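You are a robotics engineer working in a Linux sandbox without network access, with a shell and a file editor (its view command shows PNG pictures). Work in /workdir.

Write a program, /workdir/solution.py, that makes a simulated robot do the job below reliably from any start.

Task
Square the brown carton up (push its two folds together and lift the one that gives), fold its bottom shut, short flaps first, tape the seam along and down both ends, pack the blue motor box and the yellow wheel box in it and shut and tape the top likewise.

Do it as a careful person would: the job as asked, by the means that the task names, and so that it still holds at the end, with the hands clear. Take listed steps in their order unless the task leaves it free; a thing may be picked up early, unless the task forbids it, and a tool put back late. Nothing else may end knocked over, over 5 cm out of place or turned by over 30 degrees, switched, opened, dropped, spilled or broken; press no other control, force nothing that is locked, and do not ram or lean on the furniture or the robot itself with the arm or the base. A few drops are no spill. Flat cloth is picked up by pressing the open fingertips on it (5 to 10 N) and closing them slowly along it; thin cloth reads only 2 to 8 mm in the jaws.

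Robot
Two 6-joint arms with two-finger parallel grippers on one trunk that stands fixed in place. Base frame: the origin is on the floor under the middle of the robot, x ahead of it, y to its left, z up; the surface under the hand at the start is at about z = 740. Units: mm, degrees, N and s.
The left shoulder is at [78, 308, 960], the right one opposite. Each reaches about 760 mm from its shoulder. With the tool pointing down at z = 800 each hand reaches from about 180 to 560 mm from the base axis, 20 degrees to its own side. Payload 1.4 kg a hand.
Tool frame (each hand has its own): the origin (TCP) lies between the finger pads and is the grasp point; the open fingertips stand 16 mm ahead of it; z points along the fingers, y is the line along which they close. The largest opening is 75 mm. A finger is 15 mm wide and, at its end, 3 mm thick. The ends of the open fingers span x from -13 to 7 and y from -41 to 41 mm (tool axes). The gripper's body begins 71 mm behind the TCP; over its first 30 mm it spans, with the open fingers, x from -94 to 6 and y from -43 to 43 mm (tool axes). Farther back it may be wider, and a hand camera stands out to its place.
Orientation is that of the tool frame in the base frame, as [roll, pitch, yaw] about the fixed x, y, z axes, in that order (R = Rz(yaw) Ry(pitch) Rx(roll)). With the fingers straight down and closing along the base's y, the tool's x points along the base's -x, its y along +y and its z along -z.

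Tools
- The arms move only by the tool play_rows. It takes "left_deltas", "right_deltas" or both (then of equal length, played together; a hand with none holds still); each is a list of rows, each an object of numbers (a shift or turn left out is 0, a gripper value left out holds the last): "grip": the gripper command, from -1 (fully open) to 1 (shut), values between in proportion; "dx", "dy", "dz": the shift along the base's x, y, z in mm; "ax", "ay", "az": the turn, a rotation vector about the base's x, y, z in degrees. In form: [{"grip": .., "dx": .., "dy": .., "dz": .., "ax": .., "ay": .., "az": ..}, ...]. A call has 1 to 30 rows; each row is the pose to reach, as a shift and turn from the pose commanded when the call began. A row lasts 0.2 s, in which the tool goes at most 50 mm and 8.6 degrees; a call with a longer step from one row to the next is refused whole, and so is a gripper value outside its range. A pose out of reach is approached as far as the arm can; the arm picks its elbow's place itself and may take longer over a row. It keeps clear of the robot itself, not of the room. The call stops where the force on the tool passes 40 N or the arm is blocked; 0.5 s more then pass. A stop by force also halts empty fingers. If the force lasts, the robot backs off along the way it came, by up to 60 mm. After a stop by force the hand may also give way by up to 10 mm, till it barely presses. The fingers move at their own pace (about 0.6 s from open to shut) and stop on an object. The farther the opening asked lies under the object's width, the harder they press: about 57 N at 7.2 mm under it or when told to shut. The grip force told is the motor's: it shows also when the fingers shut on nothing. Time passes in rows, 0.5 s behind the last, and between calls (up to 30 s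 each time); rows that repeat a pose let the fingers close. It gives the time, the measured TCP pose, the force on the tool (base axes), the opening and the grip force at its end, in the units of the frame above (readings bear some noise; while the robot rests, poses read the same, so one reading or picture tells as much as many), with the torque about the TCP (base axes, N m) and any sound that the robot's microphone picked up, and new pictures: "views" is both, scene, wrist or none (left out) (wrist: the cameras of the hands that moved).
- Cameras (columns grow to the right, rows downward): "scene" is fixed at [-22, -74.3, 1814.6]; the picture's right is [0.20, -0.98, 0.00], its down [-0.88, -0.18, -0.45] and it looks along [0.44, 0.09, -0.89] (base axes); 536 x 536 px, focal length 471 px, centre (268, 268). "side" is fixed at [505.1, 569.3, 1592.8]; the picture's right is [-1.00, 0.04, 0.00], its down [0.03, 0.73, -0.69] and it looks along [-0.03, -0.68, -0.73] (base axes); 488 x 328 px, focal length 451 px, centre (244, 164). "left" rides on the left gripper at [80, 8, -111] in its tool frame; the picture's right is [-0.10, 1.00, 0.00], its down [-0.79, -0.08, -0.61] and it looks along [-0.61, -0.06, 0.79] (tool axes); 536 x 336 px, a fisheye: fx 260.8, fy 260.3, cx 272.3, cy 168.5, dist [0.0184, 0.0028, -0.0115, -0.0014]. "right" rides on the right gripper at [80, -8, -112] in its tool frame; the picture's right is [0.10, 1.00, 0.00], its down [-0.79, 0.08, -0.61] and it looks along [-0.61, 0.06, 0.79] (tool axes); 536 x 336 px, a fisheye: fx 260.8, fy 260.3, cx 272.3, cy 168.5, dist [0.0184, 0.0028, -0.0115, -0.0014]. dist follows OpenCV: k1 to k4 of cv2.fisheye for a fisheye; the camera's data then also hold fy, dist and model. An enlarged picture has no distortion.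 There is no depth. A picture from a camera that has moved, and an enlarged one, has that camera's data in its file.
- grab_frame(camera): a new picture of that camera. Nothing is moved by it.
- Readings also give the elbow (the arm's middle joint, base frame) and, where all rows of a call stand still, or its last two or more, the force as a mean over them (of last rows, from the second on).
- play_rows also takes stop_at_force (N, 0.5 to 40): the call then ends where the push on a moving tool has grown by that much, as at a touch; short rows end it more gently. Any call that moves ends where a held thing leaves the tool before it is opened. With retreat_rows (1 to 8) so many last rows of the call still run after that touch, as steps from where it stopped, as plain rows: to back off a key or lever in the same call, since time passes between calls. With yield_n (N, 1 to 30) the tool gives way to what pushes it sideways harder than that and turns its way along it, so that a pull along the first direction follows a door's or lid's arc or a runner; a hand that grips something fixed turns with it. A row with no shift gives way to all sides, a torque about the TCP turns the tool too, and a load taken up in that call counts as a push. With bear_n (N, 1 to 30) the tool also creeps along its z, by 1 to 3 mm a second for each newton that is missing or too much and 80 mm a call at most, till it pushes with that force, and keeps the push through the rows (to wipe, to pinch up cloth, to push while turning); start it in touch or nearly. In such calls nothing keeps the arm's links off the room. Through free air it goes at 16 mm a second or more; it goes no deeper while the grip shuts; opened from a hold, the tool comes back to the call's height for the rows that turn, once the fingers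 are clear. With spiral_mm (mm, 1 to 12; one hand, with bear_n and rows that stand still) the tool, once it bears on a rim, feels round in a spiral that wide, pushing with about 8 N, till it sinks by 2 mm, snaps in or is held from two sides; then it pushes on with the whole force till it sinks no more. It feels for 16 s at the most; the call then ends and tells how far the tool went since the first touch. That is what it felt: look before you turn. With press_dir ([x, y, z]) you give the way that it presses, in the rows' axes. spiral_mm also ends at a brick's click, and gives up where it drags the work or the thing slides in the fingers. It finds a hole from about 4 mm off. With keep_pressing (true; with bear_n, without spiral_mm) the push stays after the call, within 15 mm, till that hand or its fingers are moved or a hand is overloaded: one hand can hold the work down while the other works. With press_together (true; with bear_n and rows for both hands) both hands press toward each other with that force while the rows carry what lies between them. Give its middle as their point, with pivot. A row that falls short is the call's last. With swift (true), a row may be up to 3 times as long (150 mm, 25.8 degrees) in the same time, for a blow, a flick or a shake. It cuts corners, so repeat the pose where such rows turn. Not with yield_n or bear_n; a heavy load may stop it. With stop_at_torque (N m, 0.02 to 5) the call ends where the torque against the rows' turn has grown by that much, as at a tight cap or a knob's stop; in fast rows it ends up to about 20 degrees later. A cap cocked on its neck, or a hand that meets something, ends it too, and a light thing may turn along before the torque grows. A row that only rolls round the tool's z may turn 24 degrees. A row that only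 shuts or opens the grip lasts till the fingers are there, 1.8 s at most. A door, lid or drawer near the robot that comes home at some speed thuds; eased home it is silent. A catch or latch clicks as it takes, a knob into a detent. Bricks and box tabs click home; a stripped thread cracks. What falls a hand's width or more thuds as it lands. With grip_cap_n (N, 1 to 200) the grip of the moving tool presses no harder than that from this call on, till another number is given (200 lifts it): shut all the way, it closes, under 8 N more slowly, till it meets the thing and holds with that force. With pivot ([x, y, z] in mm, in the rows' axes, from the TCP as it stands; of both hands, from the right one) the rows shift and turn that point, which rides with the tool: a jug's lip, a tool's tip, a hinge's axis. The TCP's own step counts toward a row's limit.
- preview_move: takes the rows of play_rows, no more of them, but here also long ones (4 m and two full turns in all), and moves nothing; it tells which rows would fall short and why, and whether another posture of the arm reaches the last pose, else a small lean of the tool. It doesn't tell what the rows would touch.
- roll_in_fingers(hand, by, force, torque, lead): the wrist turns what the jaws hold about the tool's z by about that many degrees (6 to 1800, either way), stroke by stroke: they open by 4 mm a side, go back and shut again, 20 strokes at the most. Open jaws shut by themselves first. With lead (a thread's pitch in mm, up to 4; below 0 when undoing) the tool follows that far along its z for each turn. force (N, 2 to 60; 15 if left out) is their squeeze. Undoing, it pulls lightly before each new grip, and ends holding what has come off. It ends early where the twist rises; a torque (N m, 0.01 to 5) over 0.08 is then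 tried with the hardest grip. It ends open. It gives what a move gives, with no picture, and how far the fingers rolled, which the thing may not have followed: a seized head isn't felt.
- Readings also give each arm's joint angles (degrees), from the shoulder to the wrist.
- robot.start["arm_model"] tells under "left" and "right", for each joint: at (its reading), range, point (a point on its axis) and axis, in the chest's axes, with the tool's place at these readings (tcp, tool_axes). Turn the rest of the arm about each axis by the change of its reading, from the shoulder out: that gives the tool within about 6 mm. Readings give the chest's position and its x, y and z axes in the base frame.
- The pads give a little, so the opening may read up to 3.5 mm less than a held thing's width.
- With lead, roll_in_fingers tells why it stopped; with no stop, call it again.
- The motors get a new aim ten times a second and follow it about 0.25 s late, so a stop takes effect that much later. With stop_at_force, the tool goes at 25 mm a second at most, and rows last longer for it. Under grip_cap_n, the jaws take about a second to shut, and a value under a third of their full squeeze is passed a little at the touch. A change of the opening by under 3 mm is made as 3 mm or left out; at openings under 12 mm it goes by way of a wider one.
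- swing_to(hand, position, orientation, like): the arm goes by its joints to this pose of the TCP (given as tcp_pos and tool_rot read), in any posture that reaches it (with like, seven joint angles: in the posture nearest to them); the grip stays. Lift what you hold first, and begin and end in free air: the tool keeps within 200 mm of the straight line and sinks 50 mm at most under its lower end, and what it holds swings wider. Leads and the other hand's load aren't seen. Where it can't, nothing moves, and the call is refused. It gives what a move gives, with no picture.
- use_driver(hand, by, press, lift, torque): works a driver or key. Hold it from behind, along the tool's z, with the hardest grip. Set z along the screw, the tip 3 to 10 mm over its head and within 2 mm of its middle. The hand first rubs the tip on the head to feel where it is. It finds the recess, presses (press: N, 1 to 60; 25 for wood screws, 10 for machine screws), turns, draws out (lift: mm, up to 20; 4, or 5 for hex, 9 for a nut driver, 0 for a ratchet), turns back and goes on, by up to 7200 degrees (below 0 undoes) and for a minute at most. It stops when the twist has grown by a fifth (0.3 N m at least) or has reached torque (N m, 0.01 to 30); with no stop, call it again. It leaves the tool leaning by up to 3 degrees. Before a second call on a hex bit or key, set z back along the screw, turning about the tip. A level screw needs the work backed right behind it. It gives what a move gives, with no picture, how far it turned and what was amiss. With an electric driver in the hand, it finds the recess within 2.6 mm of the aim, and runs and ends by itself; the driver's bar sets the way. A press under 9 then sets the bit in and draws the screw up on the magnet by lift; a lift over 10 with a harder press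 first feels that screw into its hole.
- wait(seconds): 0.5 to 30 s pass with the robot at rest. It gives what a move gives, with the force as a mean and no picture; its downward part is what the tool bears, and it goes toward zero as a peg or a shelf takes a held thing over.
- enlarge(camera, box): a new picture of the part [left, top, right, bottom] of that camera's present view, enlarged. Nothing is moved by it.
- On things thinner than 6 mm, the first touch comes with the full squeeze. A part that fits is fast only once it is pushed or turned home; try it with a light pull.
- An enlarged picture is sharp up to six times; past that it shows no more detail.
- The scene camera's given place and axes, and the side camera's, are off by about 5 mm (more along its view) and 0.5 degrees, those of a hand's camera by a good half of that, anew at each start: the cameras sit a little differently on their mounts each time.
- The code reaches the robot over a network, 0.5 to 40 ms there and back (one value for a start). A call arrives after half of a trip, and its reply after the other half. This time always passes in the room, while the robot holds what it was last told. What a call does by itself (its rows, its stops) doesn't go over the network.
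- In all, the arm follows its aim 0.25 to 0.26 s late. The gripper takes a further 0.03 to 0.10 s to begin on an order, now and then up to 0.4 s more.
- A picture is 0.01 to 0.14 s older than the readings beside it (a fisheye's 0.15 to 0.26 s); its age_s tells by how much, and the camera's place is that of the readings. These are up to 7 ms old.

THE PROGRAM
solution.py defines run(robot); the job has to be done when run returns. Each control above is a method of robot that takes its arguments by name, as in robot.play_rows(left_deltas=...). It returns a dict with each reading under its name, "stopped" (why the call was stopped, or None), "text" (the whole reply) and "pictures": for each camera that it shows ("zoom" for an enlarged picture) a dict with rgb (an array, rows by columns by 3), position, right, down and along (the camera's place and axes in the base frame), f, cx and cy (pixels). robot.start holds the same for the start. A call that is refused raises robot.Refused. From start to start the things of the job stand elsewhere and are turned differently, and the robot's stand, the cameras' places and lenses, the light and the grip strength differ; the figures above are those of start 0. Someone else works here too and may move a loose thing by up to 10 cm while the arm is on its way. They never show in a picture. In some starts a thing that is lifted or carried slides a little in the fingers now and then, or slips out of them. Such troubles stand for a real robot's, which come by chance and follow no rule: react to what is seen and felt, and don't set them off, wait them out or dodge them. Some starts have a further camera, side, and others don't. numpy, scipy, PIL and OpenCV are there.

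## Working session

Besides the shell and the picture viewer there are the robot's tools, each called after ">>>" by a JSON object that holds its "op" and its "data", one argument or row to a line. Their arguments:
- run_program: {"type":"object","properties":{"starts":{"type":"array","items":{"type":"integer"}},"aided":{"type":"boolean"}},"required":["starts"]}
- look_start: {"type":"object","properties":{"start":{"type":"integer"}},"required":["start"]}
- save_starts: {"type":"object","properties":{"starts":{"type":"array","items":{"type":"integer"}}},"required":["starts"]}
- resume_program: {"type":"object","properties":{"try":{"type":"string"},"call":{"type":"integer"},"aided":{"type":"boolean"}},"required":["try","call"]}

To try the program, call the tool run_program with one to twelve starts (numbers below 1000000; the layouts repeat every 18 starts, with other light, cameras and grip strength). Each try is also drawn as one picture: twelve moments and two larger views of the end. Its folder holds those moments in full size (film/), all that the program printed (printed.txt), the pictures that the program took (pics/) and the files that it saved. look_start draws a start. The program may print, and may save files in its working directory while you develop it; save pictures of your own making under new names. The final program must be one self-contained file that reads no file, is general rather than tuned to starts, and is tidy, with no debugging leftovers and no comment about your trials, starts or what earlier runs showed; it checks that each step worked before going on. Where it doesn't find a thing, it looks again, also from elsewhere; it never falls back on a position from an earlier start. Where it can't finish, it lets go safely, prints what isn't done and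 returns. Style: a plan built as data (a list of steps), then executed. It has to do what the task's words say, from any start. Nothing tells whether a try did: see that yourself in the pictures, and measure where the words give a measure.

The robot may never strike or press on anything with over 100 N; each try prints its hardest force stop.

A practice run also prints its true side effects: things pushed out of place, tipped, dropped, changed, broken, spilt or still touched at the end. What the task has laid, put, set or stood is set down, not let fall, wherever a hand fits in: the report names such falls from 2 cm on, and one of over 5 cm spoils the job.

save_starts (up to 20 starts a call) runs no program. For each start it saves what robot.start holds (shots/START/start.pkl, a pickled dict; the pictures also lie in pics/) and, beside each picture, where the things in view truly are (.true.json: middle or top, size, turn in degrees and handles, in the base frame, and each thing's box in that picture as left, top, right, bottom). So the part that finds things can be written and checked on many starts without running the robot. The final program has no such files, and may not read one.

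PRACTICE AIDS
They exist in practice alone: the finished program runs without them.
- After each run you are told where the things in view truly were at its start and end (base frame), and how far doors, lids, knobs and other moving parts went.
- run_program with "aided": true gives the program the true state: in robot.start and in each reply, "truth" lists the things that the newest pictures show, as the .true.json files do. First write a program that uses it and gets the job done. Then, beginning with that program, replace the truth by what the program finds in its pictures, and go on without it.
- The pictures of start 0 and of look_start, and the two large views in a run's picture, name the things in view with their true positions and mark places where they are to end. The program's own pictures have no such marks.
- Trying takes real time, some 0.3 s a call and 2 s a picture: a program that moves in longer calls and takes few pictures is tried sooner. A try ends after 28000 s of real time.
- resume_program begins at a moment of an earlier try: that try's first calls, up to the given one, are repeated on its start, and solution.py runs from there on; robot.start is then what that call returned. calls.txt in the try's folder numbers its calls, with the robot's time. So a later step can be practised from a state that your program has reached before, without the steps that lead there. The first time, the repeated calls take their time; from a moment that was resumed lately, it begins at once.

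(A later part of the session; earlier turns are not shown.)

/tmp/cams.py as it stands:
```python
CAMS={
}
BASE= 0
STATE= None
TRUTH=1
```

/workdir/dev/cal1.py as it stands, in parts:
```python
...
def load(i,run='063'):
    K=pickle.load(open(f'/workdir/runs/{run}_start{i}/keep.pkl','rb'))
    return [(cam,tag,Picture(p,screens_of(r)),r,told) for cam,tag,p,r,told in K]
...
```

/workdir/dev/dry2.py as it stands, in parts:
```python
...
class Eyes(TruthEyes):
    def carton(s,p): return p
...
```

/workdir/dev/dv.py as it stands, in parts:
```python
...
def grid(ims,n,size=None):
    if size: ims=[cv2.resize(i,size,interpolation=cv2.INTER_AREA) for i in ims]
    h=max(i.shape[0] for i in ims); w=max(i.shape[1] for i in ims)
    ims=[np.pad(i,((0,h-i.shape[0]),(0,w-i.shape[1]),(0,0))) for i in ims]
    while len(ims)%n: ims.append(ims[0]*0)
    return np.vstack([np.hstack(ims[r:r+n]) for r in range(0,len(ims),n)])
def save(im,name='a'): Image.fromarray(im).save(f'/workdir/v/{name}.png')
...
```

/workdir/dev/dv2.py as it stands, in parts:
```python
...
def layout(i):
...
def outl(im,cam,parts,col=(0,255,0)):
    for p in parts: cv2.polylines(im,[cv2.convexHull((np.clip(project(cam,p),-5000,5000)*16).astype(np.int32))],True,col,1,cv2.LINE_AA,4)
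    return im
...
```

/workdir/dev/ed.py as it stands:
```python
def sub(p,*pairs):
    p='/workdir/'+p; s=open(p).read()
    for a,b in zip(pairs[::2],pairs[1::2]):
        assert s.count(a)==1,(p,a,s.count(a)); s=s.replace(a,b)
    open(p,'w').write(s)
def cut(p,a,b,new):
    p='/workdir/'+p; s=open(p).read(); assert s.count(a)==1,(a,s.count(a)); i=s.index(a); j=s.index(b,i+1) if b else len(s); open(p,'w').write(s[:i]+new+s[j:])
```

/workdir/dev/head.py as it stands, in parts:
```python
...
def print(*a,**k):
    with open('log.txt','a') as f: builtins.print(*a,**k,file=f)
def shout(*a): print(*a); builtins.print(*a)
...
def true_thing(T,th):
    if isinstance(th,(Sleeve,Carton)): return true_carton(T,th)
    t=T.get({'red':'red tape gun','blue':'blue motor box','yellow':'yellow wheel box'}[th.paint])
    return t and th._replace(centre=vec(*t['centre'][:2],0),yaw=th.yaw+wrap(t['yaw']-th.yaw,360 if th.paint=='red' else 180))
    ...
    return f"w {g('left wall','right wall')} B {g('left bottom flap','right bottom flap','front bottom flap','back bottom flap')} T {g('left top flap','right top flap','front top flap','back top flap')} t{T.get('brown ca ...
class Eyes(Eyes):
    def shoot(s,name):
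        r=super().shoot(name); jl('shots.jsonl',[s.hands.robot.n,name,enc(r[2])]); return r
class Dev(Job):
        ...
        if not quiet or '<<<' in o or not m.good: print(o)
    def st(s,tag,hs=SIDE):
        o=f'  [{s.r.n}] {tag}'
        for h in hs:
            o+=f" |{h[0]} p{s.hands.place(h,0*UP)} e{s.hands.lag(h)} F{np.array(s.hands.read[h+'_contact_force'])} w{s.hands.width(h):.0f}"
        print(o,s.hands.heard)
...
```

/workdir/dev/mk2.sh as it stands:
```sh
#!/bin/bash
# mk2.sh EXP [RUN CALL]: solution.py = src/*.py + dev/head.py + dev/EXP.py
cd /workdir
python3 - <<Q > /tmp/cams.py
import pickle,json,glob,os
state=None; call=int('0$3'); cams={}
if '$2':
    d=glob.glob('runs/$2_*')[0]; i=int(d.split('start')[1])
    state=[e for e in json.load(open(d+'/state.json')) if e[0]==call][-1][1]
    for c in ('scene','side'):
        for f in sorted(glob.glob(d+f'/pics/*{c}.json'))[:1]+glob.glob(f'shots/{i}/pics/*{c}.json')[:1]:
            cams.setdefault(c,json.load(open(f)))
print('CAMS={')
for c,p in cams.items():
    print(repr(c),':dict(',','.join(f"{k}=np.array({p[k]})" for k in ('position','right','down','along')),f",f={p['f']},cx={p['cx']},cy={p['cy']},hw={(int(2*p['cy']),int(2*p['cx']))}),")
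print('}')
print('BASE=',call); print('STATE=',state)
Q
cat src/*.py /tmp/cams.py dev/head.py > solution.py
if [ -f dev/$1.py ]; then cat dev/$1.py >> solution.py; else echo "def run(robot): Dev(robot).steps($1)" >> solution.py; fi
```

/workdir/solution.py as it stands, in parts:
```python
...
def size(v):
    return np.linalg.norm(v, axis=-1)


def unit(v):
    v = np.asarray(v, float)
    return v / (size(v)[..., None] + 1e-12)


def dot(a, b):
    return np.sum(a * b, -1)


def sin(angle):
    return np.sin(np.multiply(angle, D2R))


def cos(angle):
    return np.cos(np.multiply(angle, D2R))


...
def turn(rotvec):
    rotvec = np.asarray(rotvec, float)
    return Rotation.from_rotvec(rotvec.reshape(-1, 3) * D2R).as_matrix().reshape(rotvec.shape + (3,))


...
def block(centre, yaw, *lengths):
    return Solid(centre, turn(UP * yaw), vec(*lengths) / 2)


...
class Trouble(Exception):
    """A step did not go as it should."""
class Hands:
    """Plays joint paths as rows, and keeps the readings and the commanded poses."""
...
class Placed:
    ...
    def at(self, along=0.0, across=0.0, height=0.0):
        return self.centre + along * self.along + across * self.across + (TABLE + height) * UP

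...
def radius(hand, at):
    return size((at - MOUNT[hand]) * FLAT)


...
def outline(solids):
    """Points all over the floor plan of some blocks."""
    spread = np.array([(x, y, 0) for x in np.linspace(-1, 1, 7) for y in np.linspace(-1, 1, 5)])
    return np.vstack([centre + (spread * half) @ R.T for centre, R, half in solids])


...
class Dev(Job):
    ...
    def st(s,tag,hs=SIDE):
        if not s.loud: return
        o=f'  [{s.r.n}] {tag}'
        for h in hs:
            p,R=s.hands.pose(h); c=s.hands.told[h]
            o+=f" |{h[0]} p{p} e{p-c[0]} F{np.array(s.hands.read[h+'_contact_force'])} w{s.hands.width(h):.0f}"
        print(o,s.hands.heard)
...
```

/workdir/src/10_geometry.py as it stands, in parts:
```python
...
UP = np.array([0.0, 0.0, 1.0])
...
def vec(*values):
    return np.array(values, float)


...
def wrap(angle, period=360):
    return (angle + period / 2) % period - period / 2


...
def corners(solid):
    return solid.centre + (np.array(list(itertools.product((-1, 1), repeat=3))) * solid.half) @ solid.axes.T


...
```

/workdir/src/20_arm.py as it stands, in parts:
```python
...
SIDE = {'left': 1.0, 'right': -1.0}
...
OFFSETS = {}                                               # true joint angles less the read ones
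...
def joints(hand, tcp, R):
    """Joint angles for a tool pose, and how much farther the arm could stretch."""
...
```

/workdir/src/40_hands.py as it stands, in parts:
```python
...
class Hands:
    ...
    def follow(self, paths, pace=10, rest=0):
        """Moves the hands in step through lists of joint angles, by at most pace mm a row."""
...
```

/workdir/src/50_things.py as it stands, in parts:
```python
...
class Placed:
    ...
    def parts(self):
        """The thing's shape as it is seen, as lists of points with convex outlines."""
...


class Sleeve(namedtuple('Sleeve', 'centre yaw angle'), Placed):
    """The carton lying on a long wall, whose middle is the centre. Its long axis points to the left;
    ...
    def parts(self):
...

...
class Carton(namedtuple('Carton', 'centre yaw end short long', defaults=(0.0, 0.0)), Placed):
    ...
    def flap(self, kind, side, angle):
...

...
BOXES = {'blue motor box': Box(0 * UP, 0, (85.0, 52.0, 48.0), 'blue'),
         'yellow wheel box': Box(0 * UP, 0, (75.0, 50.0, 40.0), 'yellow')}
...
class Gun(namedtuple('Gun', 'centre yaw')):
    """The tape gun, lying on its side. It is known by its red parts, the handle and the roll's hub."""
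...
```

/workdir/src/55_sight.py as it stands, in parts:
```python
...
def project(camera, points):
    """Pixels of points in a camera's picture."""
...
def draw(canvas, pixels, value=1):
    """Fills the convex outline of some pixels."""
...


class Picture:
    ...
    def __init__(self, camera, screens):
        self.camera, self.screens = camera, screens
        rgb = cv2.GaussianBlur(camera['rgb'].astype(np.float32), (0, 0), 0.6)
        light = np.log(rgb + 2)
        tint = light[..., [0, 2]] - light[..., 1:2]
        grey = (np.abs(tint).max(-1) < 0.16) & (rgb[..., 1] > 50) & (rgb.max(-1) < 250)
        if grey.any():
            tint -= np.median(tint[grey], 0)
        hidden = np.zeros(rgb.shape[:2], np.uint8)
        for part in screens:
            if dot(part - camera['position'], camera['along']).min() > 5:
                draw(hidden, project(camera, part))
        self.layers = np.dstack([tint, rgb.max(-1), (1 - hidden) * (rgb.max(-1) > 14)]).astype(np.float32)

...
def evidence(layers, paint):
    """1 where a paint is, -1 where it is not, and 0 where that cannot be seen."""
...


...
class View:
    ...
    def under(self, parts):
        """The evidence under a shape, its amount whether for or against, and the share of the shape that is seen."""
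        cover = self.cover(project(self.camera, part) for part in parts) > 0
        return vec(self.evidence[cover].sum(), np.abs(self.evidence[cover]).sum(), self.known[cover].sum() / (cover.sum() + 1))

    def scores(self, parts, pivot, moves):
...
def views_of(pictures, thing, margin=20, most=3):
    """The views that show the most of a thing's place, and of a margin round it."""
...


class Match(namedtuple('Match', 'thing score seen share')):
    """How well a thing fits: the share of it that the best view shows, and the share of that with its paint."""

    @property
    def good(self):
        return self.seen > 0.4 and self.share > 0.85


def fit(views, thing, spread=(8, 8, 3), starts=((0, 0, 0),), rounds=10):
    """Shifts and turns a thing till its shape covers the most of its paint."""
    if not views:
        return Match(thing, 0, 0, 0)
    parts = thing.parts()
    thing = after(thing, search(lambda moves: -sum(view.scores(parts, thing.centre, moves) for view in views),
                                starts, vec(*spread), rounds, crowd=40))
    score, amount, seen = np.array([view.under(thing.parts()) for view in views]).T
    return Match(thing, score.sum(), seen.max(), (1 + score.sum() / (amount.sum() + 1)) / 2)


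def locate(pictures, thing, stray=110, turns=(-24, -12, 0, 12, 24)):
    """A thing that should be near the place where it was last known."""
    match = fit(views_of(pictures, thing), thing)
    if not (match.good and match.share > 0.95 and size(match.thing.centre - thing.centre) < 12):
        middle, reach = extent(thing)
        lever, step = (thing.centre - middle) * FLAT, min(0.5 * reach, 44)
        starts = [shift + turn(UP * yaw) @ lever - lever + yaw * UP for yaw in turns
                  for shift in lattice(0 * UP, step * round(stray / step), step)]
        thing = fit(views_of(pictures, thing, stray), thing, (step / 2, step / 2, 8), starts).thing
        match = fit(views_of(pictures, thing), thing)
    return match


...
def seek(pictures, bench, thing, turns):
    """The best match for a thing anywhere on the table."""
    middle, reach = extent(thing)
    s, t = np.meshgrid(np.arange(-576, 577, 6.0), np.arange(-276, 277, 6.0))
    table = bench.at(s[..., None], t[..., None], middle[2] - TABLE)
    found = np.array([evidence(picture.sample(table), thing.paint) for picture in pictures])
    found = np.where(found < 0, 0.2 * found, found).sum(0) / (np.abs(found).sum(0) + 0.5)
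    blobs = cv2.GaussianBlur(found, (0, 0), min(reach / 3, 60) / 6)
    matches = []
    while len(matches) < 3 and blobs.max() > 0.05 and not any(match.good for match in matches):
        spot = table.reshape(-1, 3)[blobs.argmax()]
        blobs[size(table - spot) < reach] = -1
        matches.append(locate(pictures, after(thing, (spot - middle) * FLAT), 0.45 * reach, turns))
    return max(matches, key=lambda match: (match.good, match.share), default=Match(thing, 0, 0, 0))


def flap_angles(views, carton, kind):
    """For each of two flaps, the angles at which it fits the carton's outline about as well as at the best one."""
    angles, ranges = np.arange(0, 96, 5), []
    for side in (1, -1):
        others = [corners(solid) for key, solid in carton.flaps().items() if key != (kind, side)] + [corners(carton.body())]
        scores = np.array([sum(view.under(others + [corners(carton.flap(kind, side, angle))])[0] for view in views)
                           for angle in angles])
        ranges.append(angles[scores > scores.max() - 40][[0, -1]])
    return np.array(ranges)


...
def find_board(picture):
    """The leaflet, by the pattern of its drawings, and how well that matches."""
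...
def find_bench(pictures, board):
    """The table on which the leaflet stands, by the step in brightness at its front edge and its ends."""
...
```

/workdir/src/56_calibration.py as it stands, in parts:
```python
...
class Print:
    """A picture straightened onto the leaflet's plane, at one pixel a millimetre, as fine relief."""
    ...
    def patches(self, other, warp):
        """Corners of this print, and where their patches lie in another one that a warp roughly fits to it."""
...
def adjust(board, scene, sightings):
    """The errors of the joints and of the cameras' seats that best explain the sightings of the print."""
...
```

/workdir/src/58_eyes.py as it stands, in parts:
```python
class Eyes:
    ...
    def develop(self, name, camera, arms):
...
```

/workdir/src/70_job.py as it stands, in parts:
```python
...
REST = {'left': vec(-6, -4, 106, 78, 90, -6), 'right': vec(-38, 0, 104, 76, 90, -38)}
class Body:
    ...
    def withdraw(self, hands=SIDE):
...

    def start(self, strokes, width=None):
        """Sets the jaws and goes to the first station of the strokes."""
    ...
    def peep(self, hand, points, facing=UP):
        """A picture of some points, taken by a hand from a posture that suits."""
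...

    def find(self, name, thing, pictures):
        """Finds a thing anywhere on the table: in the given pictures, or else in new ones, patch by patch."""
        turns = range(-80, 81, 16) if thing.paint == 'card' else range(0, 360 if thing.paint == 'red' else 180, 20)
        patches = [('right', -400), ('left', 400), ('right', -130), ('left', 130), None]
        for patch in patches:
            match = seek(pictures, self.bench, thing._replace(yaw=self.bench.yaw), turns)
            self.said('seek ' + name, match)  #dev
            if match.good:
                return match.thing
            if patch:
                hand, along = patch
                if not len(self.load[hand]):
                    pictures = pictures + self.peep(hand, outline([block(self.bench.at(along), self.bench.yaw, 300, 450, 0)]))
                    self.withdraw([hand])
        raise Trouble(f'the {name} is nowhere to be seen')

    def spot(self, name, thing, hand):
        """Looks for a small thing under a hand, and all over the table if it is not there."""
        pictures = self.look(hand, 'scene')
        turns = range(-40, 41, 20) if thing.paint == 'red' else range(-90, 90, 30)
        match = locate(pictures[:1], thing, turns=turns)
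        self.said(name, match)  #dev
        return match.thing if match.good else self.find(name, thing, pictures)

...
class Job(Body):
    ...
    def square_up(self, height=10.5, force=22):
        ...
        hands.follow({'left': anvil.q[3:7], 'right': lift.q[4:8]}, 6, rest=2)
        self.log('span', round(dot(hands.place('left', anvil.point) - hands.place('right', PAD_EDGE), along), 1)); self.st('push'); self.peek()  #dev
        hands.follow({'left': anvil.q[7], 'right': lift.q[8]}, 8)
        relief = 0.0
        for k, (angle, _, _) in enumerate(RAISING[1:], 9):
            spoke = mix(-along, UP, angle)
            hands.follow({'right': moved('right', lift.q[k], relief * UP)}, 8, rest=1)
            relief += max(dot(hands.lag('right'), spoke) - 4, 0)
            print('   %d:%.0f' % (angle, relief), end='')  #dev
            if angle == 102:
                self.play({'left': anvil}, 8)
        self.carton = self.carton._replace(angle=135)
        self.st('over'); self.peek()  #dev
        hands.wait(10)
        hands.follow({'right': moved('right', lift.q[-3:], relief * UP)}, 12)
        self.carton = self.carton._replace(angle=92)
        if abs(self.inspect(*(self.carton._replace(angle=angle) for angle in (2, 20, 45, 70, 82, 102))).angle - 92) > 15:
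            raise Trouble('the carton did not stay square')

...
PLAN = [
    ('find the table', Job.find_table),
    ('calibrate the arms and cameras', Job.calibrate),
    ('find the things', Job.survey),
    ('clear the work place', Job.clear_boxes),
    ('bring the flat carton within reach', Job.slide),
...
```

```bash
cd /workdir && python3 - <<'E'
exec(open('dev/ed.py').read())
sub('src/55_sight.py',
'''        """The evidence under a shape, its amount whether for or against, and the share of the shape that is seen."""
        cover = self.cover(project(self.camera, part) for part in parts) > 0
        return vec(self.evidence[cover].sum(), np.abs(self.evidence[cover]).sum(), self.known[cover].sum() / (cover.sum() + 1))
''','''        """The evidence for and against a shape, that for its paint close round it, and the share of it that is seen."""
        cover = self.cover(project(self.camera, part) for part in parts)
        inside, round_it = self.evidence[cover > 0], self.evidence[cv2.dilate(cover, np.ones((25, 25))) > cover]
        return vec(inside[inside > 0].sum(), -inside[inside < 0].sum(), round_it[round_it > 0].sum(),
                   self.known[cover > 0].sum() / (cover.sum() + 1))
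''',
'''class Match(namedtuple('Match', 'thing score seen share')):
    """How well a thing fits: the share of it that the best view shows, and the share of that with its paint."""

    @property
    def good(self):
        return self.seen > 0.4 and self.share > 0.85
''','''class Match(namedtuple('Match', 'thing score seen share', defaults=(0, 0, 0))):
    """How well a thing fits: the share of it that the best view shows, and how far shape and paint coincide."""

    @property
    def good(self):
        return self.seen > 0.4 and self.share > 0.72
''',
'''        return Match(thing, 0, 0, 0)
    parts''','''        return Match(thing)
    parts''',
'''    score, amount, seen = np.array([view.under(thing.parts()) for view in views]).T
    return Match(thing, score.sum(), seen.max(), (1 + score.sum() / (amount.sum() + 1)) / 2)
''','''    found = np.array([view.under(thing.parts()) for view in views])
    paint, lack, spill, _ = found.sum(0)
    return Match(thing, paint - lack, found[:, 3].max(), paint / (paint + lack + spill + 1))
''',
"match.share > 0.95","match.share > 0.88",
'''    blobs = cv2.GaussianBlur(found, (0, 0), min(reach / 3, 60) / 6)
''','''    core, surround = (cv2.GaussianBlur(found, (0, 0), k * min(reach / 18, 10)) for k in (1, 3))
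    blobs = core - np.maximum(surround, 0)
''',
"default=Match(thing, 0, 0, 0))","default=Match(thing))",
"sum(view.under(others + [corners(carton.flap(kind, side, angle))])[0] for view in views)",
"sum(view.under(others + [corners(carton.flap(kind, side, angle))]) @ (1, -1, 0, 0) for view in views)")
E
cat > dev/cal3.py <<'E'
exec(open('dev/cal1.py').read())
def calibrated(i):
    f=f'/tmp/cal3_{i}.pkl'
    K=load(i)
    class H: pass
    eyes=Eyes(H()); 
    for h in SIDE: OFFSETS[h]=np.zeros(6)
    def arms(r): return {h:(joints(h,np.array(r[h+'_tcp_pos']),Rotation.from_euler('xyz',r[h+'_tool_rot'],degrees=True).as_matrix())[0],r[h+'_width']) for h in SIDE}
    shots=[(k[0],k[2].camera,arms(k[3])) for k in K if k[1] in('clear','cal')]
    if not os.path.exists(f):
        scene=eyes.develop(*shots[0]); board=find_board(scene)[0]
        zoom=[k[2] for k in K if k[1]=='zoom'][0]
        master = Print(zoom, board, (np.abs(Print.RIGHT) < 205) & (np.abs(Print.HEIGHT - 150) < 145)); S=[]
        for s in shots[1:]:
            px=master.follow(Print(eyes.develop(*s),board))
            if px: S.append(Sighting(s[0],s[2][s[0]][0],s[1],*px))
        pickle.dump(tuple(adjust(board,zoom.camera,S)),open(f,'wb'))
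    found=Calibration(*pickle.load(open(f,'rb'))); OFFSETS.update(found.offsets); eyes.askew,eyes.seats=found.scene,found.seats
    return [eyes.develop(*s) for s in shots],found
if __name__=='__main__':
  for i in (14,4,15,0,1,7,10,12):
    pics,found=calibrated(i)
    board=find_board(pics[0])[0]; bench=find_bench([(p,0.2 if k else 1) for k,p in enumerate(pics)],board)
    b,s,g,bx=layout(i); print(i,len(pics),'%.2f'%found.miss,board.centre-b.board.centre)
    for th,tr in ((Sleeve(0*UP,0,2),s),(Gun(0*UP,0),g),*zip(BOXES.values(),bx.values())):
        t=time.time()
        turns = range(-80, 81, 16) if th.paint == 'card' else range(0, 360 if th.paint == 'red' else 180, 20)
        m=seek(pics,bench,th._replace(yaw=bench.yaw),turns)
        print('  ',th.paint,(m.thing.centre-tr.centre)[:2],round(wrap(m.thing.yaw-tr.yaw,360 if th.paint in('red','card') else 180),1),'%.2f %.2f'%(m.seen,m.share),'%.1fs'%(time.time()-t),end=' |')
    print()
E
python3 dev/cal3.py
```

```text
14 29 0.33 [-12.    1.6   0. ]
   card [-11.9  -3.3] 0.5 0.81 0.93 0.9s |   red [-11.6  -7. ] -1.0 0.55 0.89 0.9s |   blue [-11.6  -2.2] 0.8 0.94 0.90 0.3s |   yellow [-12.9  -1.9] 0.2 0.98 0.90 0.8s |
4 29 0.34 [ 3.8 -5.4  0. ]
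   card [ 9.1 -3.1] -0.6 0.87 0.97 0.9s |   red [ 3.  -5.5] 0.1 0.97 0.85 0.9s |   blue [18.6 -7.3] -4.1 0.94 0.87 0.8s |   yellow [17.2 -3. ] -1.0 0.99 0.93 0.9s |
15 29 0.42 [ 9.1 19.   0. ]
   card [5.5 9.8] 2.1 0.99 0.96 0.8s |   red [11.  -3.3] 16.0 0.46 0.77 0.8s |   blue [-1.5 20. ] 0.4 0.93 0.88 0.8s |   yellow [-2.8 12.1] 0.9 0.97 0.89 0.8s |
0 29 0.43 [-7.1  2.6  0. ]
   card [ 0.1 -3.1] 0.8 0.98 0.97 0.9s |   red [-1.6 -2.3] -0.3 0.92 0.70 1.6s |   blue [-3.5 -0.4] 1.9 0.91 0.94 0.8s |   yellow [-1.8 -1.4] 1.0 0.98 0.92 0.8s |
1 29 0.44 [-6.1  7.3  0. ]
   card [-0.8 -4.5] -0.0 0.99 0.96 0.9s |   red [ 1.  -1.3] 1.3 0.98 0.87 0.9s |   blue [-3.5  1. ] 0.6 0.95 0.90 0.8s |   yellow [-4.  -0.4] 0.2 0.98 0.88 0.8s |
7 29 0.42 [-3.6 -4.4  0. ]
   card [-4.  -4.2] 0.0 0.98 0.96 0.9s |   red [-7.  -3.3] 1.6 0.96 0.85 0.9s |   blue [-3.3 -2.3] -2.7 0.90 0.90 0.8s |   yellow [-5.2 -2.1] 0.9 0.97 0.90 0.8s |
10 29 0.37 [-12.1  -1.    0. ]
   card [-9.8 -5.2] -0.4 0.81 0.98 0.9s |   red [-41. 460.] 79.6 0.00 0.00 0.1s |   blue [-6.1 -8. ] -1.1 0.93 0.94 0.8s |   yellow [-3.6 -3.6] -0.6 0.99 0.93 0.8s |
12 29 0.37 [-5.5  6.8  0. ]
   card [-8.6  0.4] 1.9 0.85 0.95 0.8s |   red [-41. 460.] 80.7 0.00 0.00 0.1s |   blue [-9.1  4.2] 0.6 0.95 0.92 0.8s |   yellow [-7.6  5.8] 0.2 1.00 0.90 0.8s |
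```

```bash
cd /workdir && cat >> dev/cal3.py <<'E'
def viewpic(v,parts):
    e=v.evidence; im=np.dstack([128+127*np.maximum(e,0)-100*np.maximum(-e,0)]+[128-100*np.abs(e)]*2).astype(np.uint8).copy()
    return outl(im,v.camera,parts)
E
cat > /tmp/a.py <<'E'
__name__='x'
exec(open('dev/cal3.py').read())
ims=[]
for i in (0,15,4,14):
    pics,found=calibrated(i); b,s,g,bx=layout(i)
    m=locate(pics,g); V=views_of(pics,m.thing); print(i,m,[v.under(m.thing.parts()).round(2) for v in V])
    for v in V:
        p=[p for p in pics if p.camera['position'] is v.camera['position']][0]
        n=220; c=v.camera; st=(np.arange(n)+.5-n/2)/c['f']; px=project(p.camera,c['position']+c['along']+st[None,:,None]*c['right']+st[:,None,None]*c['down']).astype(np.float32)
        ims+=[cv2.remap(p.camera['rgb'],px[...,0],px[...,1],1),viewpic(v,m.thing.parts())]
save(grid(ims,6))
E
python3 /tmp/a.py
```

```text
0 Match(thing=Gun(centre=array([ 181.5, -501.6,    0. ]), yaw=np.float64(-27.23449938475318)), score=np.float64(2905.6777954101562), seen=np.float64(0.9172612652125574), share=np.float64(0.6953341101828681)) [array([3136.5,  999.2,   11. ,    0.9]), array([854.8, 812.1,   6.2,   0.6]), array([1086.3,  366.4,   46.7,    0.4])]
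15 Match(thing=Gun(centre=array([ 195.4, -460.7,    0. ]), yaw=np.float64(-24.879882782988684)), score=np.float64(3868.82470703125), seen=np.float64(0.5862014563106797), share=np.float64(0.8158831465132534)) [array([2030.1,  271.2,   19.5,    0.5]), array([723.2, 351.8,  20.9,   0.3]), array([745.1, 370.1,  45.6,   0.3])]
4 Match(thing=Gun(centre=array([ 374.3, -418.1,    0. ]), yaw=np.float64(11.087045690395744)), score=np.float64(8988.337585449219), seen=np.float64(0.9673663340200042), share=np.float64(0.8467573363956655)) [array([3981.3,  653.5,    5.9,    1. ]), array([3741.8,  563.2,    1.6,    1. ]), array([3158.5,  746.3,   35.9,    0.9])]
14 Match(thing=Gun(centre=array([  -4.9, -499.8,    0. ]), yaw=np.float64(-39.834450258279084)), score=np.float64(5544.89225769043), seen=np.float64(0.5352385583139506), share=np.float64(0.8836220864041443)) [array([2149.7,  111.7,   12.3,    0.4]), array([2157.7,  120.7,   16. ,    0.5]), array([2060.7,  516.8,   77.7,    0.5])]
```

View /workdir/v/a.png

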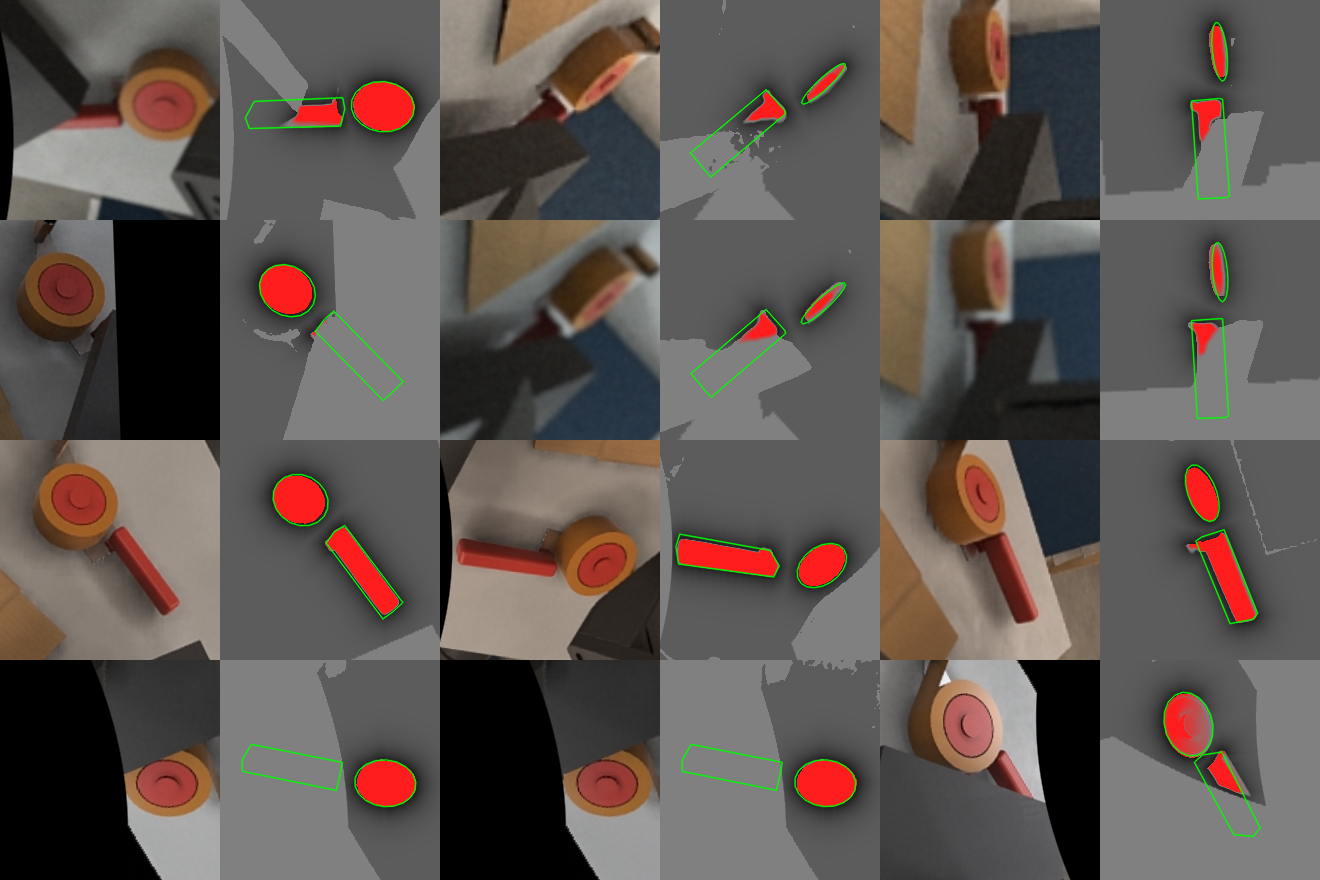

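```bash
cd /workdir && python3 - <<'E'
exec(open('dev/ed.py').read())
sub('src/55_sight.py',
'''            if dot(part - camera['position'], camera['along']).min() > 5:
                draw(hidden, project(camera, part))
''','''            if len(part) == 8:
                part = np.linspace(part[:, None], part[None], 9).reshape(-1, 3)
            part = part[dot(unit(part - camera['position']), camera['along']) > 0.2]
            if len(part) > 2:
                draw(hidden, project(camera, part))
''',
'''    @property
    def good(self):
        return self.seen > 0.4 and self.share > 0.72
''','''    @property
    def likely(self):
        return self.seen > 0.25 and self.share > 0.6

    @property
    def good(self):
        return self.seen > (0.4 if self.thing.paint == 'card' else 0.7) and self.share > 0.72
''',
"key=lambda match: (match.good, match.share)","key=lambda match: (match.good, match.likely, match.share)")
cut('src/70_job.py',"        patches = [('right', -400)","    def spot(",'''        patches = [block(self.bench.at(along), self.bench.yaw, 300, 450, 0) for along in (-400, 400, -130, 130)]
        for attempt in range(7):
            match = seek(pictures, self.bench, thing._replace(yaw=self.bench.yaw), turns)
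            self.said('seek ' + name, match)  #dev
            if match.good:
                return match.thing
            if match.likely and attempt % 2 == 0:
                points = np.vstack(match.thing.parts())
            elif patches:
                points = outline([patches.pop(0)])
            else:
                break
            hand = min(SIDE, key=lambda hand: radius(hand, points.mean(0)) + 1000 * len(self.load[hand]))
            pictures = pictures + self.peep(hand, points)
            self.withdraw([hand])
        raise Trouble(f'the {name} is nowhere to be seen')

''')
sub('dev/head.py','''    def st(s,tag''','''    def helped(s,what,call,prior,tol=15):
        try: got=call()
        except Trouble as e: got=None; print('   vision trouble',e)
        tr=true_thing(s.r.T,got or prior)
        if tr is None or not HELP:
            if got is None: raise Trouble('vision: '+what)
            return got
        tr=tr._replace(centre=turn(UP*s.gauge[0])@tr.centre+s.gauge[1],yaw=tr.yaw+s.gauge[0])
        if got is None or size(got.centre-tr.centre)>tol or abs(got.yaw-tr.yaw)>7:
            shout('VISIONFAIL',s.r.n,what); return (got or prior)._replace(centre=tr.centre,yaw=tr.yaw)
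        return got
    def inspect(s,*o):
        s.carton=s.helped('inspect',lambda:Job.inspect(s,*o),s.carton); return s.carton
    def spot(s,name,thing,hand): return s.helped('spot '+name,lambda:Job.spot(s,name,thing,hand),thing)
    def st(s,tag''',"class Eyes(Eyes):","HELP=True\nclass Eyes(Eyes):")
E
cat > dev/dry2.py <<'E'
import sys,pickle,os,time
exec(open('/workdir/dev/dv2.py').read())
src=open('/workdir/solution.py').read(); os.chdir('/tmp'); exec(src); import builtins; print=builtins.print
class Mock:
    def __init__(s,i):
        s.start=pickle.load(open(f'/workdir/shots/{i}/start.pkl','rb')); s.st={k:v for k,v in s.start.items() if k!='pictures'}
    def play_rows(s,**kw):
        n=0
        for h in SIDE:
            if h+'_deltas' in kw:
                r=kw[h+'_deltas'][-1]; n=len(kw[h+'_deltas'])
                s.st[h+'_tcp_pos']=np.array(s.st[h+'_tcp_pos'])+[r[k] for k in('dx','dy','dz')]
                s.st[h+'_tool_rot']=Rotation.from_matrix(turn([r[k] for k in('ax','ay','az')])@Rotation.from_euler('xyz',s.st[h+'_tool_rot'],degrees=True).as_matrix()).as_euler('xyz',degrees=True)
                if 'grip' in r: s.st[h+'_width']={25:50,200:23}.get(kw.get('grip_cap_n'),37.5*(1-r['grip']))
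        s.st['t']+=0.2*n+0.5
        return {**s.st,'stopped':None,'text':'heard: snap rip'}
    def wait(s,seconds): s.st['t']+=seconds; return {**s.st,'stopped':None,'text':''}
class Dry(Dev):
    def find_table(s):
        s.L=layout(I); s.bench=s.L[0]; s.hands.follow({h:REST[h] for h in SIDE},35)
    def calibrate(s): s.pictures=[None]
    def look(s,*n): return [None]*len(n)
    def find(s,name,th,p): return {'carton':s.L[1],'tape gun':s.L[2],**s.L[3]}[name]
    def spot(s,name,th,h): return th
    def inspect(s,*o): s.withdraw(); return s.carton
    def peek(s,*a,**k): pass
    def st(s,*a,**k): pass
    def said(s,*a,**k): pass
    def log(s,*a):
        if VERB or a[0] in('route','W','hop','pack') or a[0]=='margins' and min(m for m,c in a[1].values())<1: print('   ',*a)
find_board=lambda p:(layout(I)[0].board,1); find_bench=lambda p,b:layout(I)[0]
locate=lambda p,th,**k:Match(th,1,1,1); views_of=lambda *a,**k:[]; flap_angles=lambda *a:np.zeros((2,2))
_lag=Hands.lag; Hands.lag=lambda s,h:vec(-11*cos(DRY.carton.yaw),-11*sin(DRY.carton.yaw),4.5) if sys._getframe(1).f_code.co_name=='square_up' else vec(0,0,4.5)
VERB=len(sys.argv)>2
for I in eval(sys.argv[1] if len(sys.argv)>1 else '[9]'):
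    print('=== start',I); t=time.time(); DRY=Dry(Mock(I))
    for k,(title,f,*a) in enumerate(PLAN):
        if VERB: print(k,title,round(DRY.hands.read['t']))
        try: getattr(DRY,f.__name__)(*a)
        except Trouble as e: print('  TROUBLE',k,title,e,traceback.format_exc().split('\n')[-8:-2:2] if VERB else ''); break
    print('dry %.0f s, robot %.0f s'%(time.time()-t,DRY.hands.read['t']))
E
bash dev/mk2.sh "17" && python3 dev/dry2.py '[0]' v 2>&1 | tail -120
```

```text
=== start 0
0 find the table 0
1 calibrate the arms and cameras 1
2 find the things 1
    W [465. -55.] 136 O [450. -40.] 76
3 clear the work place 1
    margins {'r': (6, 14)}
    hop yellow wheel box ('right', 0, -45, 0, 0, 0) [ 250. -700.] 145
    margins {'l': (12, 2)}
    hop blue motor box ('left', 180, -54, 20, 0, 0) [525. 100.] -23
    margins {'r': (7, 16)}
    hop blue motor box ('right', 180, -54, 0, 14, 0) [ 425. -575.] 293
4 bring the flat carton within reach 92
    margins {'l': (12, 6), 'r': (25, 1)}
5 square the carton up 126
    margins {'l': (19, 1), 'r': (22, 3)}
    h 16.2 after 0
    span 348.3
   48:7   64:12   78:14   90:15   102:15   113:15   124:15   134:156 stand it with its bottom up 185
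    margins {'l': (10, 14), 'r': (11, 17)}
7 fold the short bottom flaps 218
    margins {'l': (1, 38), 'r': (2, 26)}
    short [[0.0, 0.0], [0.0, 0.0]]
8 fold the long bottom flaps 255
    margins {'l': (13, 4), 'r': (10, 11)}
    margins {'l': (9, 18), 'r': (12, 4)}
    long [[0.0, 0.0], [0.0, 0.0]]
9 tape the bottom 313
    margins {'r': (30, 2)}
    margins {'r': (35, 1)}
    margins {'l': (61, 1)}
    margins {'r': (37, 12)}
    long [[0.0, 0.0], [0.0, 0.0]] heard: snap ripheard: snap ripheard: snap ripheard: snap ripheard: snap ripheard: snap ripheard: snap ripheard: snap ripheard: snap ripheard: snap ripheard: snap ripheard: snap ripheard: snap ripheard: snap ripheard: snap ripheard: snap ripheard: snap ripheard: snap ripheard: snap ripheard: snap ripheard: snap ripheard: snap ripheard: snap ripheard: snap ripheard: snap ripheard: snap ripheard: snap ripheard: snap ripheard: snap ripheard: snap ripheard: snap ripheard: snap ripheard: snap ripheard: snap ripheard: snap ripheard: snap ripheard: snap ripheard: snap ripheard: snap ripheard: snap ripheard: snap ripheard: snap ripheard: snap ripheard: snap ripheard: snap ripheard: snap ripheard: snap ripheard: snap ripheard: snap ripheard: snap ripheard: snap ripheard: snap ripheard: snap ripheard: snap ripheard: snap ripheard: snap ripheard: snap ripheard: snap ripheard: snap ripheard: snap ripheard: snap ripheard: snap ripheard: snap ripheard: snap ripheard: snap ripheard: snap ripheard: snap ripheard: snap ripheard: snap ripheard: snap ripheard: snap ripheard: snap ripheard: snap ripheard: snap ripheard: snap ripheard: snap ripheard: snap ripheard: snap ripheard: snap ripheard: snap ripheard: snap ripheard: snap ripheard: snap ripheard: snap ripheard: snap ripheard: snap ripheard: snap ripheard: snap ripheard: snap ripheard: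 snap ripheard: snap ripheard: snap ripheard: snap ripheard: snap ripheard: snap ripheard: snap ripheard: snap ripheard: snap ripheard: snap ripheard: snap ripheard: snap ripheard: snap ripheard: snap ripheard: snap ripheard: snap ripheard: snap ripheard: snap ripheard: snap ripheard: snap ripheard: snap ripheard: snap ripheard: snap ripheard: snap ripheard: snap ripheard: snap ripheard: snap ripheard: snap ripheard: snap ripheard: snap ripheard: snap ripheard: snap ripheard: snap ripheard: snap ripheard: snap ripheard: snap ripheard: snap ripheard: snap ripheard: snap ripheard: snap ripheard: snap ripheard: snap ripheard: snap ripheard: snap ripheard: snap ripheard: snap rip
10 turn the carton over 441
    margins {'l': (14, 3), 'r': (11, 9)}
    margins {'l': (11, 5), 'r': (11, 6)}
11 pack the blue motor box 492
    margins {'r': (12, 2)}
    pack blue motor box ('right', 180, -8, 0, 0, 0)
    margins {'r': (5, 12)}
12 pack the yellow wheel box 530
    margins {'r': (14, 1)}
    pack yellow wheel box ('right', 0, -8, 0, 0, 0)
    margins {'r': (12, 3)}
13 fold the short top flaps 563
    margins {'l': (12, 3), 'r': (2, 27)}
    short [[0.0, 0.0], [0.0, 0.0]]
14 fold the long top flaps 600
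    margins {'l': (13, 4), 'r': (10, 11)}
    margins {'l': (57, 1), 'r': (12, 4)}
    margins {'l': (12, 8)}
    long [[0.0, 0.0], [0.0, 0.0]]
15 tape the top 684
    margins {'r': (35, 1)}
    margins {'l': (53, 1)}
    margins {'r': (13, 14)}
    long [[0.0, 0.0], [0.0, 0.0]] heard: snap ripheard: snap ripheard: snap ripheard: snap ripheard: snap ripheard: snap ripheard: snap ripheard: snap ripheard: snap ripheard: snap ripheard: snap ripheard: snap ripheard: snap ripheard: snap ripheard: snap ripheard: snap ripheard: snap ripheard: snap ripheard: snap ripheard: snap ripheard: snap ripheard: snap ripheard: snap ripheard: snap ripheard: snap ripheard: snap ripheard: snap ripheard: snap ripheard: snap ripheard: snap ripheard: snap ripheard: snap ripheard: snap ripheard: snap ripheard: snap ripheard: snap ripheard: snap ripheard: snap ripheard: snap ripheard: snap ripheard: snap ripheard: snap ripheard: snap ripheard: snap ripheard: snap ripheard: snap ripheard: snap ripheard: snap ripheard: snap ripheard: snap ripheard: snap ripheard: snap ripheard: snap ripheard: snap ripheard: snap ripheard: snap ripheard: snap ripheard: snap ripheard: snap ripheard: snap ripheard: snap ripheard: snap ripheard: snap ripheard: snap ripheard: snap ripheard: snap ripheard: snap ripheard: snap ripheard: snap ripheard: snap ripheard: snap ripheard: snap ripheard: snap ripheard: snap ripheard: snap ripheard: snap ripheard: snap ripheard: snap ripheard: snap ripheard: snap ripheard: snap ripheard: snap ripheard: snap ripheard: snap ripheard: snap ripheard: snap ripheard: snap ripheard: snap ripheard: snap ripheard: snap ripheard: snap ripheard: snap ripheard: snap ripheard: snap ripheard: snap ripheard: snap ripheard: snap ripheard: snap rip
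16 put the tape gun back 797
    margins {'r': (24, 2)}
dry 30 s, robot 815 s
```

```bash
cd /workdir && sed -i "s/'text':'heard: snap rip'/'text':''/; s/^_lag=/print0=print\n_lag=/" dev/dry2.py && sed -i "s/^            print('   %d:%.0f' % (angle, relief), end='')  #dev\n//" src/70_job.py && python3 - <<'E'
exec(open('/workdir/dev/ed.py').read())
sub('src/70_job.py',"            print('   %d:%.0f' % (angle, relief), end='')  #dev\n","","        self.st('over'); self.peek()  #dev\n","        self.st('over relief %.0f' % relief); self.peek()  #dev\n")
E
bash dev/mk2.sh "17"; (python3 dev/dry2.py '[1,2,3,4,5,6,7,8,9]' > /tmp/d1.txt 2>&1 &  python3 dev/dry2.py '[10,11,12,13,14,15,16,17]' > /tmp/d2.txt 2>&1; wait); cat /tmp/d1.txt /tmp/d2.txt | cut -c1-150
```

```text
=== start 1
    W [ 495. -115.] 133 O [ 465. -130.] 72
    hop blue motor box ('right', 180, -36, 0, 0, 0) [  50. -600.] 238
  TROUBLE 3 clear the work place the yellow wheel box is out of reach 
dry 11 s, robot 37 s
=== start 2
    W [465. -10.] 140 O [420. -25.] 78
    hop yellow wheel box ('right', 180, -18, 0, 0, 0) [ 300. -650.] -56
    hop blue motor box ('right', 180, -54, 0, 0, 0) [  50. -700.] -61
    pack blue motor box ('right', 180, -8, 14, 0, 0)
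    pack yellow wheel box ('right', 180, -8, 14, 0, 0)
dry 37 s, robot 819 s
=== start 3
    W [450. -40.] 129 O [390. 110.] 91
    hop blue motor box ('left', 0, 9, 0, 0, 0) [225. 275.] 231
    hop blue motor box ('left', 0, 9, 0, 0, 0) [375. 300.] 180
    hop blue motor box ('left', 0, 9, 0, 0, 0) [225. 275.] 231
    hop blue motor box ('left', 0, 9, 0, 0, 0) [375. 300.] 180
  TROUBLE 3 clear the work place found no good place for the blue motor box 
dry 16 s, robot 106 s
=== start 4
    W [435. -70.] 117 O [345.  80.] 92
    hop yellow wheel box ('left', 180, -9, 0, 0, 0) [500. 400.] 13
    hop blue motor box ('left', 180, 0, 0, 0, 0) [300. 225.] -17
    hop blue motor box ('left', 180, 18, 0, 0, 0) [225. 200.] -31
    hop blue motor box ('right', 180, 18, 0, 0, 0) [ 175. -600.] -69
    margins {'l': (-9, 292), 'r': (12, 4)}
  TROUBLE 8 fold the long bottom flaps the hands cannot reach there 
dry 21 s, robot 294 s
=== start 5
    W [465. -55.] 136 O [450. -40.] 76
  TROUBLE 3 clear the work place the yellow wheel box is out of reach 
dry 9 s, robot 2 s
=== start 6
    W [ 510. -130.] 133 O [ 480. -160.] 69
    hop yellow wheel box ('right', 0, -36, 0, 0, 0) [ 150. -725.] 102
    hop blue motor box ('right', 180, -45, 0, 0, 0) [ -25. -575.] -47
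    margins {'l': (-1, 133), 'r': (2, 26)}
    pack blue motor box ('right', 180, -8, 0, 0, 0)
    pack yellow wheel box ('right', 0, -8, 0, 0, 0)
dry 21 s, robot 798 s
=== start 7
    W [465. -10.] 140 O [450.  95.] 97
    hop blue motor box ('left', 0, -18, 0, 0, 0) [300. -25.] 126
    hop blue motor box ('right', 180, 0, 0, 0, 0) [ 325. -550.] -43
    pack blue motor box ('right', 180, -8, 14, 0, 0)
    pack yellow wheel box ('left', 0, 0, 0, 0, 0)
dry 27 s, robot 781 s
=== start 8
    W [465. -55.] 136 O [450. -40.] 76
    hop yellow wheel box ('right', 180, -18, 0, 0, 0) [  50. -725.] -91
    hop blue motor box ('right', 180, -54, 0, 0, 0) [ 300. -700.] 271
    pack blue motor box ('right', 180, -8, 0, 0, 0)
    pack yellow wheel box ('right', 180, -8, 0, 0, 0)
dry 30 s, robot 825 s
=== start 9
    W [465. -10.] 140 O [420. 110.] 98
    hop blue motor box ('left', 0, -9, 0, 0, 0) [300. 275.] 174
    hop blue motor box ('left', 0, 0, 0, 0, 0) [375. 275.] 175
    hop blue motor box ('left', 0, 0, 0, 0, 0) [300. 275.] 174
    hop blue motor box ('left', 0, 0, 0, 0, 0) [375. 275.] 175
  TROUBLE 3 clear the work place found no good place for the blue motor box 
dry 16 s, robot 101 s
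=== start 10
    W [465. -10.] 140 O [465.  95.] 89
    hop yellow wheel box ('right', 180, -18, 0, 0, 0) [ 250. -625.] -60
    hop blue motor box ('left', 180, -54, 20, 0, 0) [425.  50.] -34
    hop blue motor box ('right', 0, 0, 0, 0, 0) [  75. -750.] 92
    margins {'l': (-10, 159), 'r': (5, 10)}
  TROUBLE 6 stand it with its bottom up the hands cannot reach there 
dry 21 s, robot 203 s
=== start 11
    W [465.   5.] 141 O [465. 125.] 92
    hop yellow wheel box ('right', 180, -27, 0, 0, 0) [ 250. -625.] -60
    hop yellow wheel box ('right', 180, -18, 0, 0, 0) [ 200. -675.] -70
Traceback (most recent call last):
  File "/workdir/dev/dry2.py", line 40, in <module>
    try: getattr(DRY,f.__name__)(*a)
         ~~~~~~~~~~~~~~~~~~~~~~~^^^^
  File "<string>", line 1679, in clear_boxes
  File "<string>", line 1686, in hop
  File "<string>", line 1701, in take_box
  File "<string>", line 1684, in plan
  File "<string>", line 1431, in best_hop
ValueError: zero-size array to reduction operation minimum which has no identity
```

```bash
cd /workdir && (python3 dev/dry2.py '[12,13,14]' > /tmp/d1.txt 2>&1 &  python3 dev/dry2.py '[15,16,17]' > /tmp/d2.txt 2>&1; wait); cat /tmp/d1.txt /tmp/d2.txt | cut -c1-150
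```

```text
=== start 12
    W [465. -10.] 140 O [465.  95.] 89
    hop yellow wheel box ('right', 180, -9, 0, 0, -14) [ 250. -600.] -58
    hop blue motor box ('left', 180, -36, 0, 0, 0) [425.  50.] -34
    hop blue motor box ('right', 0, 0, 0, 0, 0) [  75. -750.] 92
    margins {'l': (-10, 159), 'r': (5, 10)}
  TROUBLE 6 stand it with its bottom up the hands cannot reach there 
dry 21 s, robot 199 s
=== start 13
    W [450. -10.] 132 O [405.  80.] 92
    hop yellow wheel box ('left', 180, -18, 0, 0, 0) [475. 375.] 10
    pack blue motor box ('left', 0, -8, -14, 0, 0)
    pack yellow wheel box ('left', 180, 0, 0, 0, 0)
dry 25 s, robot 738 s
=== start 14
    W [465. -10.] 140 O [450.  80.] 87
    hop blue motor box ('right', 180, -9, 0, 0, 0) [   0. -700.] -99
    hop yellow wheel box ('left', 0, -27, 0, 0, 0) [425.  75.] 148
    hop yellow wheel box ('right', 180, 27, 0, 0, 0) [ 250. -675.] 177
    hop yellow wheel box ('right', 0, -45, 0, 0, 0) [ 200. -700.] 109
    hop yellow wheel box ('right', 0, -27, 0, 0, 0) [ 150. -725.] 102
    margins {'l': (-42, 1216), 'r': (5, 11)}
  TROUBLE 6 stand it with its bottom up the hands cannot reach there 
dry 25 s, robot 247 s
=== start 15
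    W [465. -55.] 136 O [450. -40.] 76
    hop yellow wheel box ('left', 0, -27, 0, 0, 0) [625. 200.] 170
    hop yellow wheel box ('left', 0, -27, 0, 0, 0) [525. 100.] 157
    hop yellow wheel box ('right', 0, -54, 20, 14, 0) [ 225. -700.] 112
  TROUBLE 3 clear the work place the blue motor box is out of reach 
dry 18 s, robot 84 s
=== start 16
    W [ 480. -100.] 133 O [495. -70.] 74
    hop blue motor box ('right', 180, -54, 0, 0, 0) [ 275. -675.] -60
  TROUBLE 3 clear the work place the yellow wheel box is out of reach 
dry 10 s, robot 37 s
=== start 17
    W [450. -25.] 137 O [405.  65.] 94
    hop blue motor box ('left', 0, 9, 0, 0, 0) [275. 300.] 180
    hop blue motor box ('left', 0, 9, 0, 0, 0) [325. 325.] 185
    hop blue motor box ('left', 0, 9, 0, 0, 0) [275. 300.] 180
    hop blue motor box ('left', 0, 9, 0, 0, 0) [325. 325.] 185
  TROUBLE 3 clear the work place found no good place for the blue motor box 
dry 17 s, robot 102 s
```

```bash
cd /workdir && bash dev/mk2.sh "17,loud=(5,9,15)" && tail -1 solution.py
```

```text
def run(robot): Dev(robot).steps(17,loud=(5,9,15))
```

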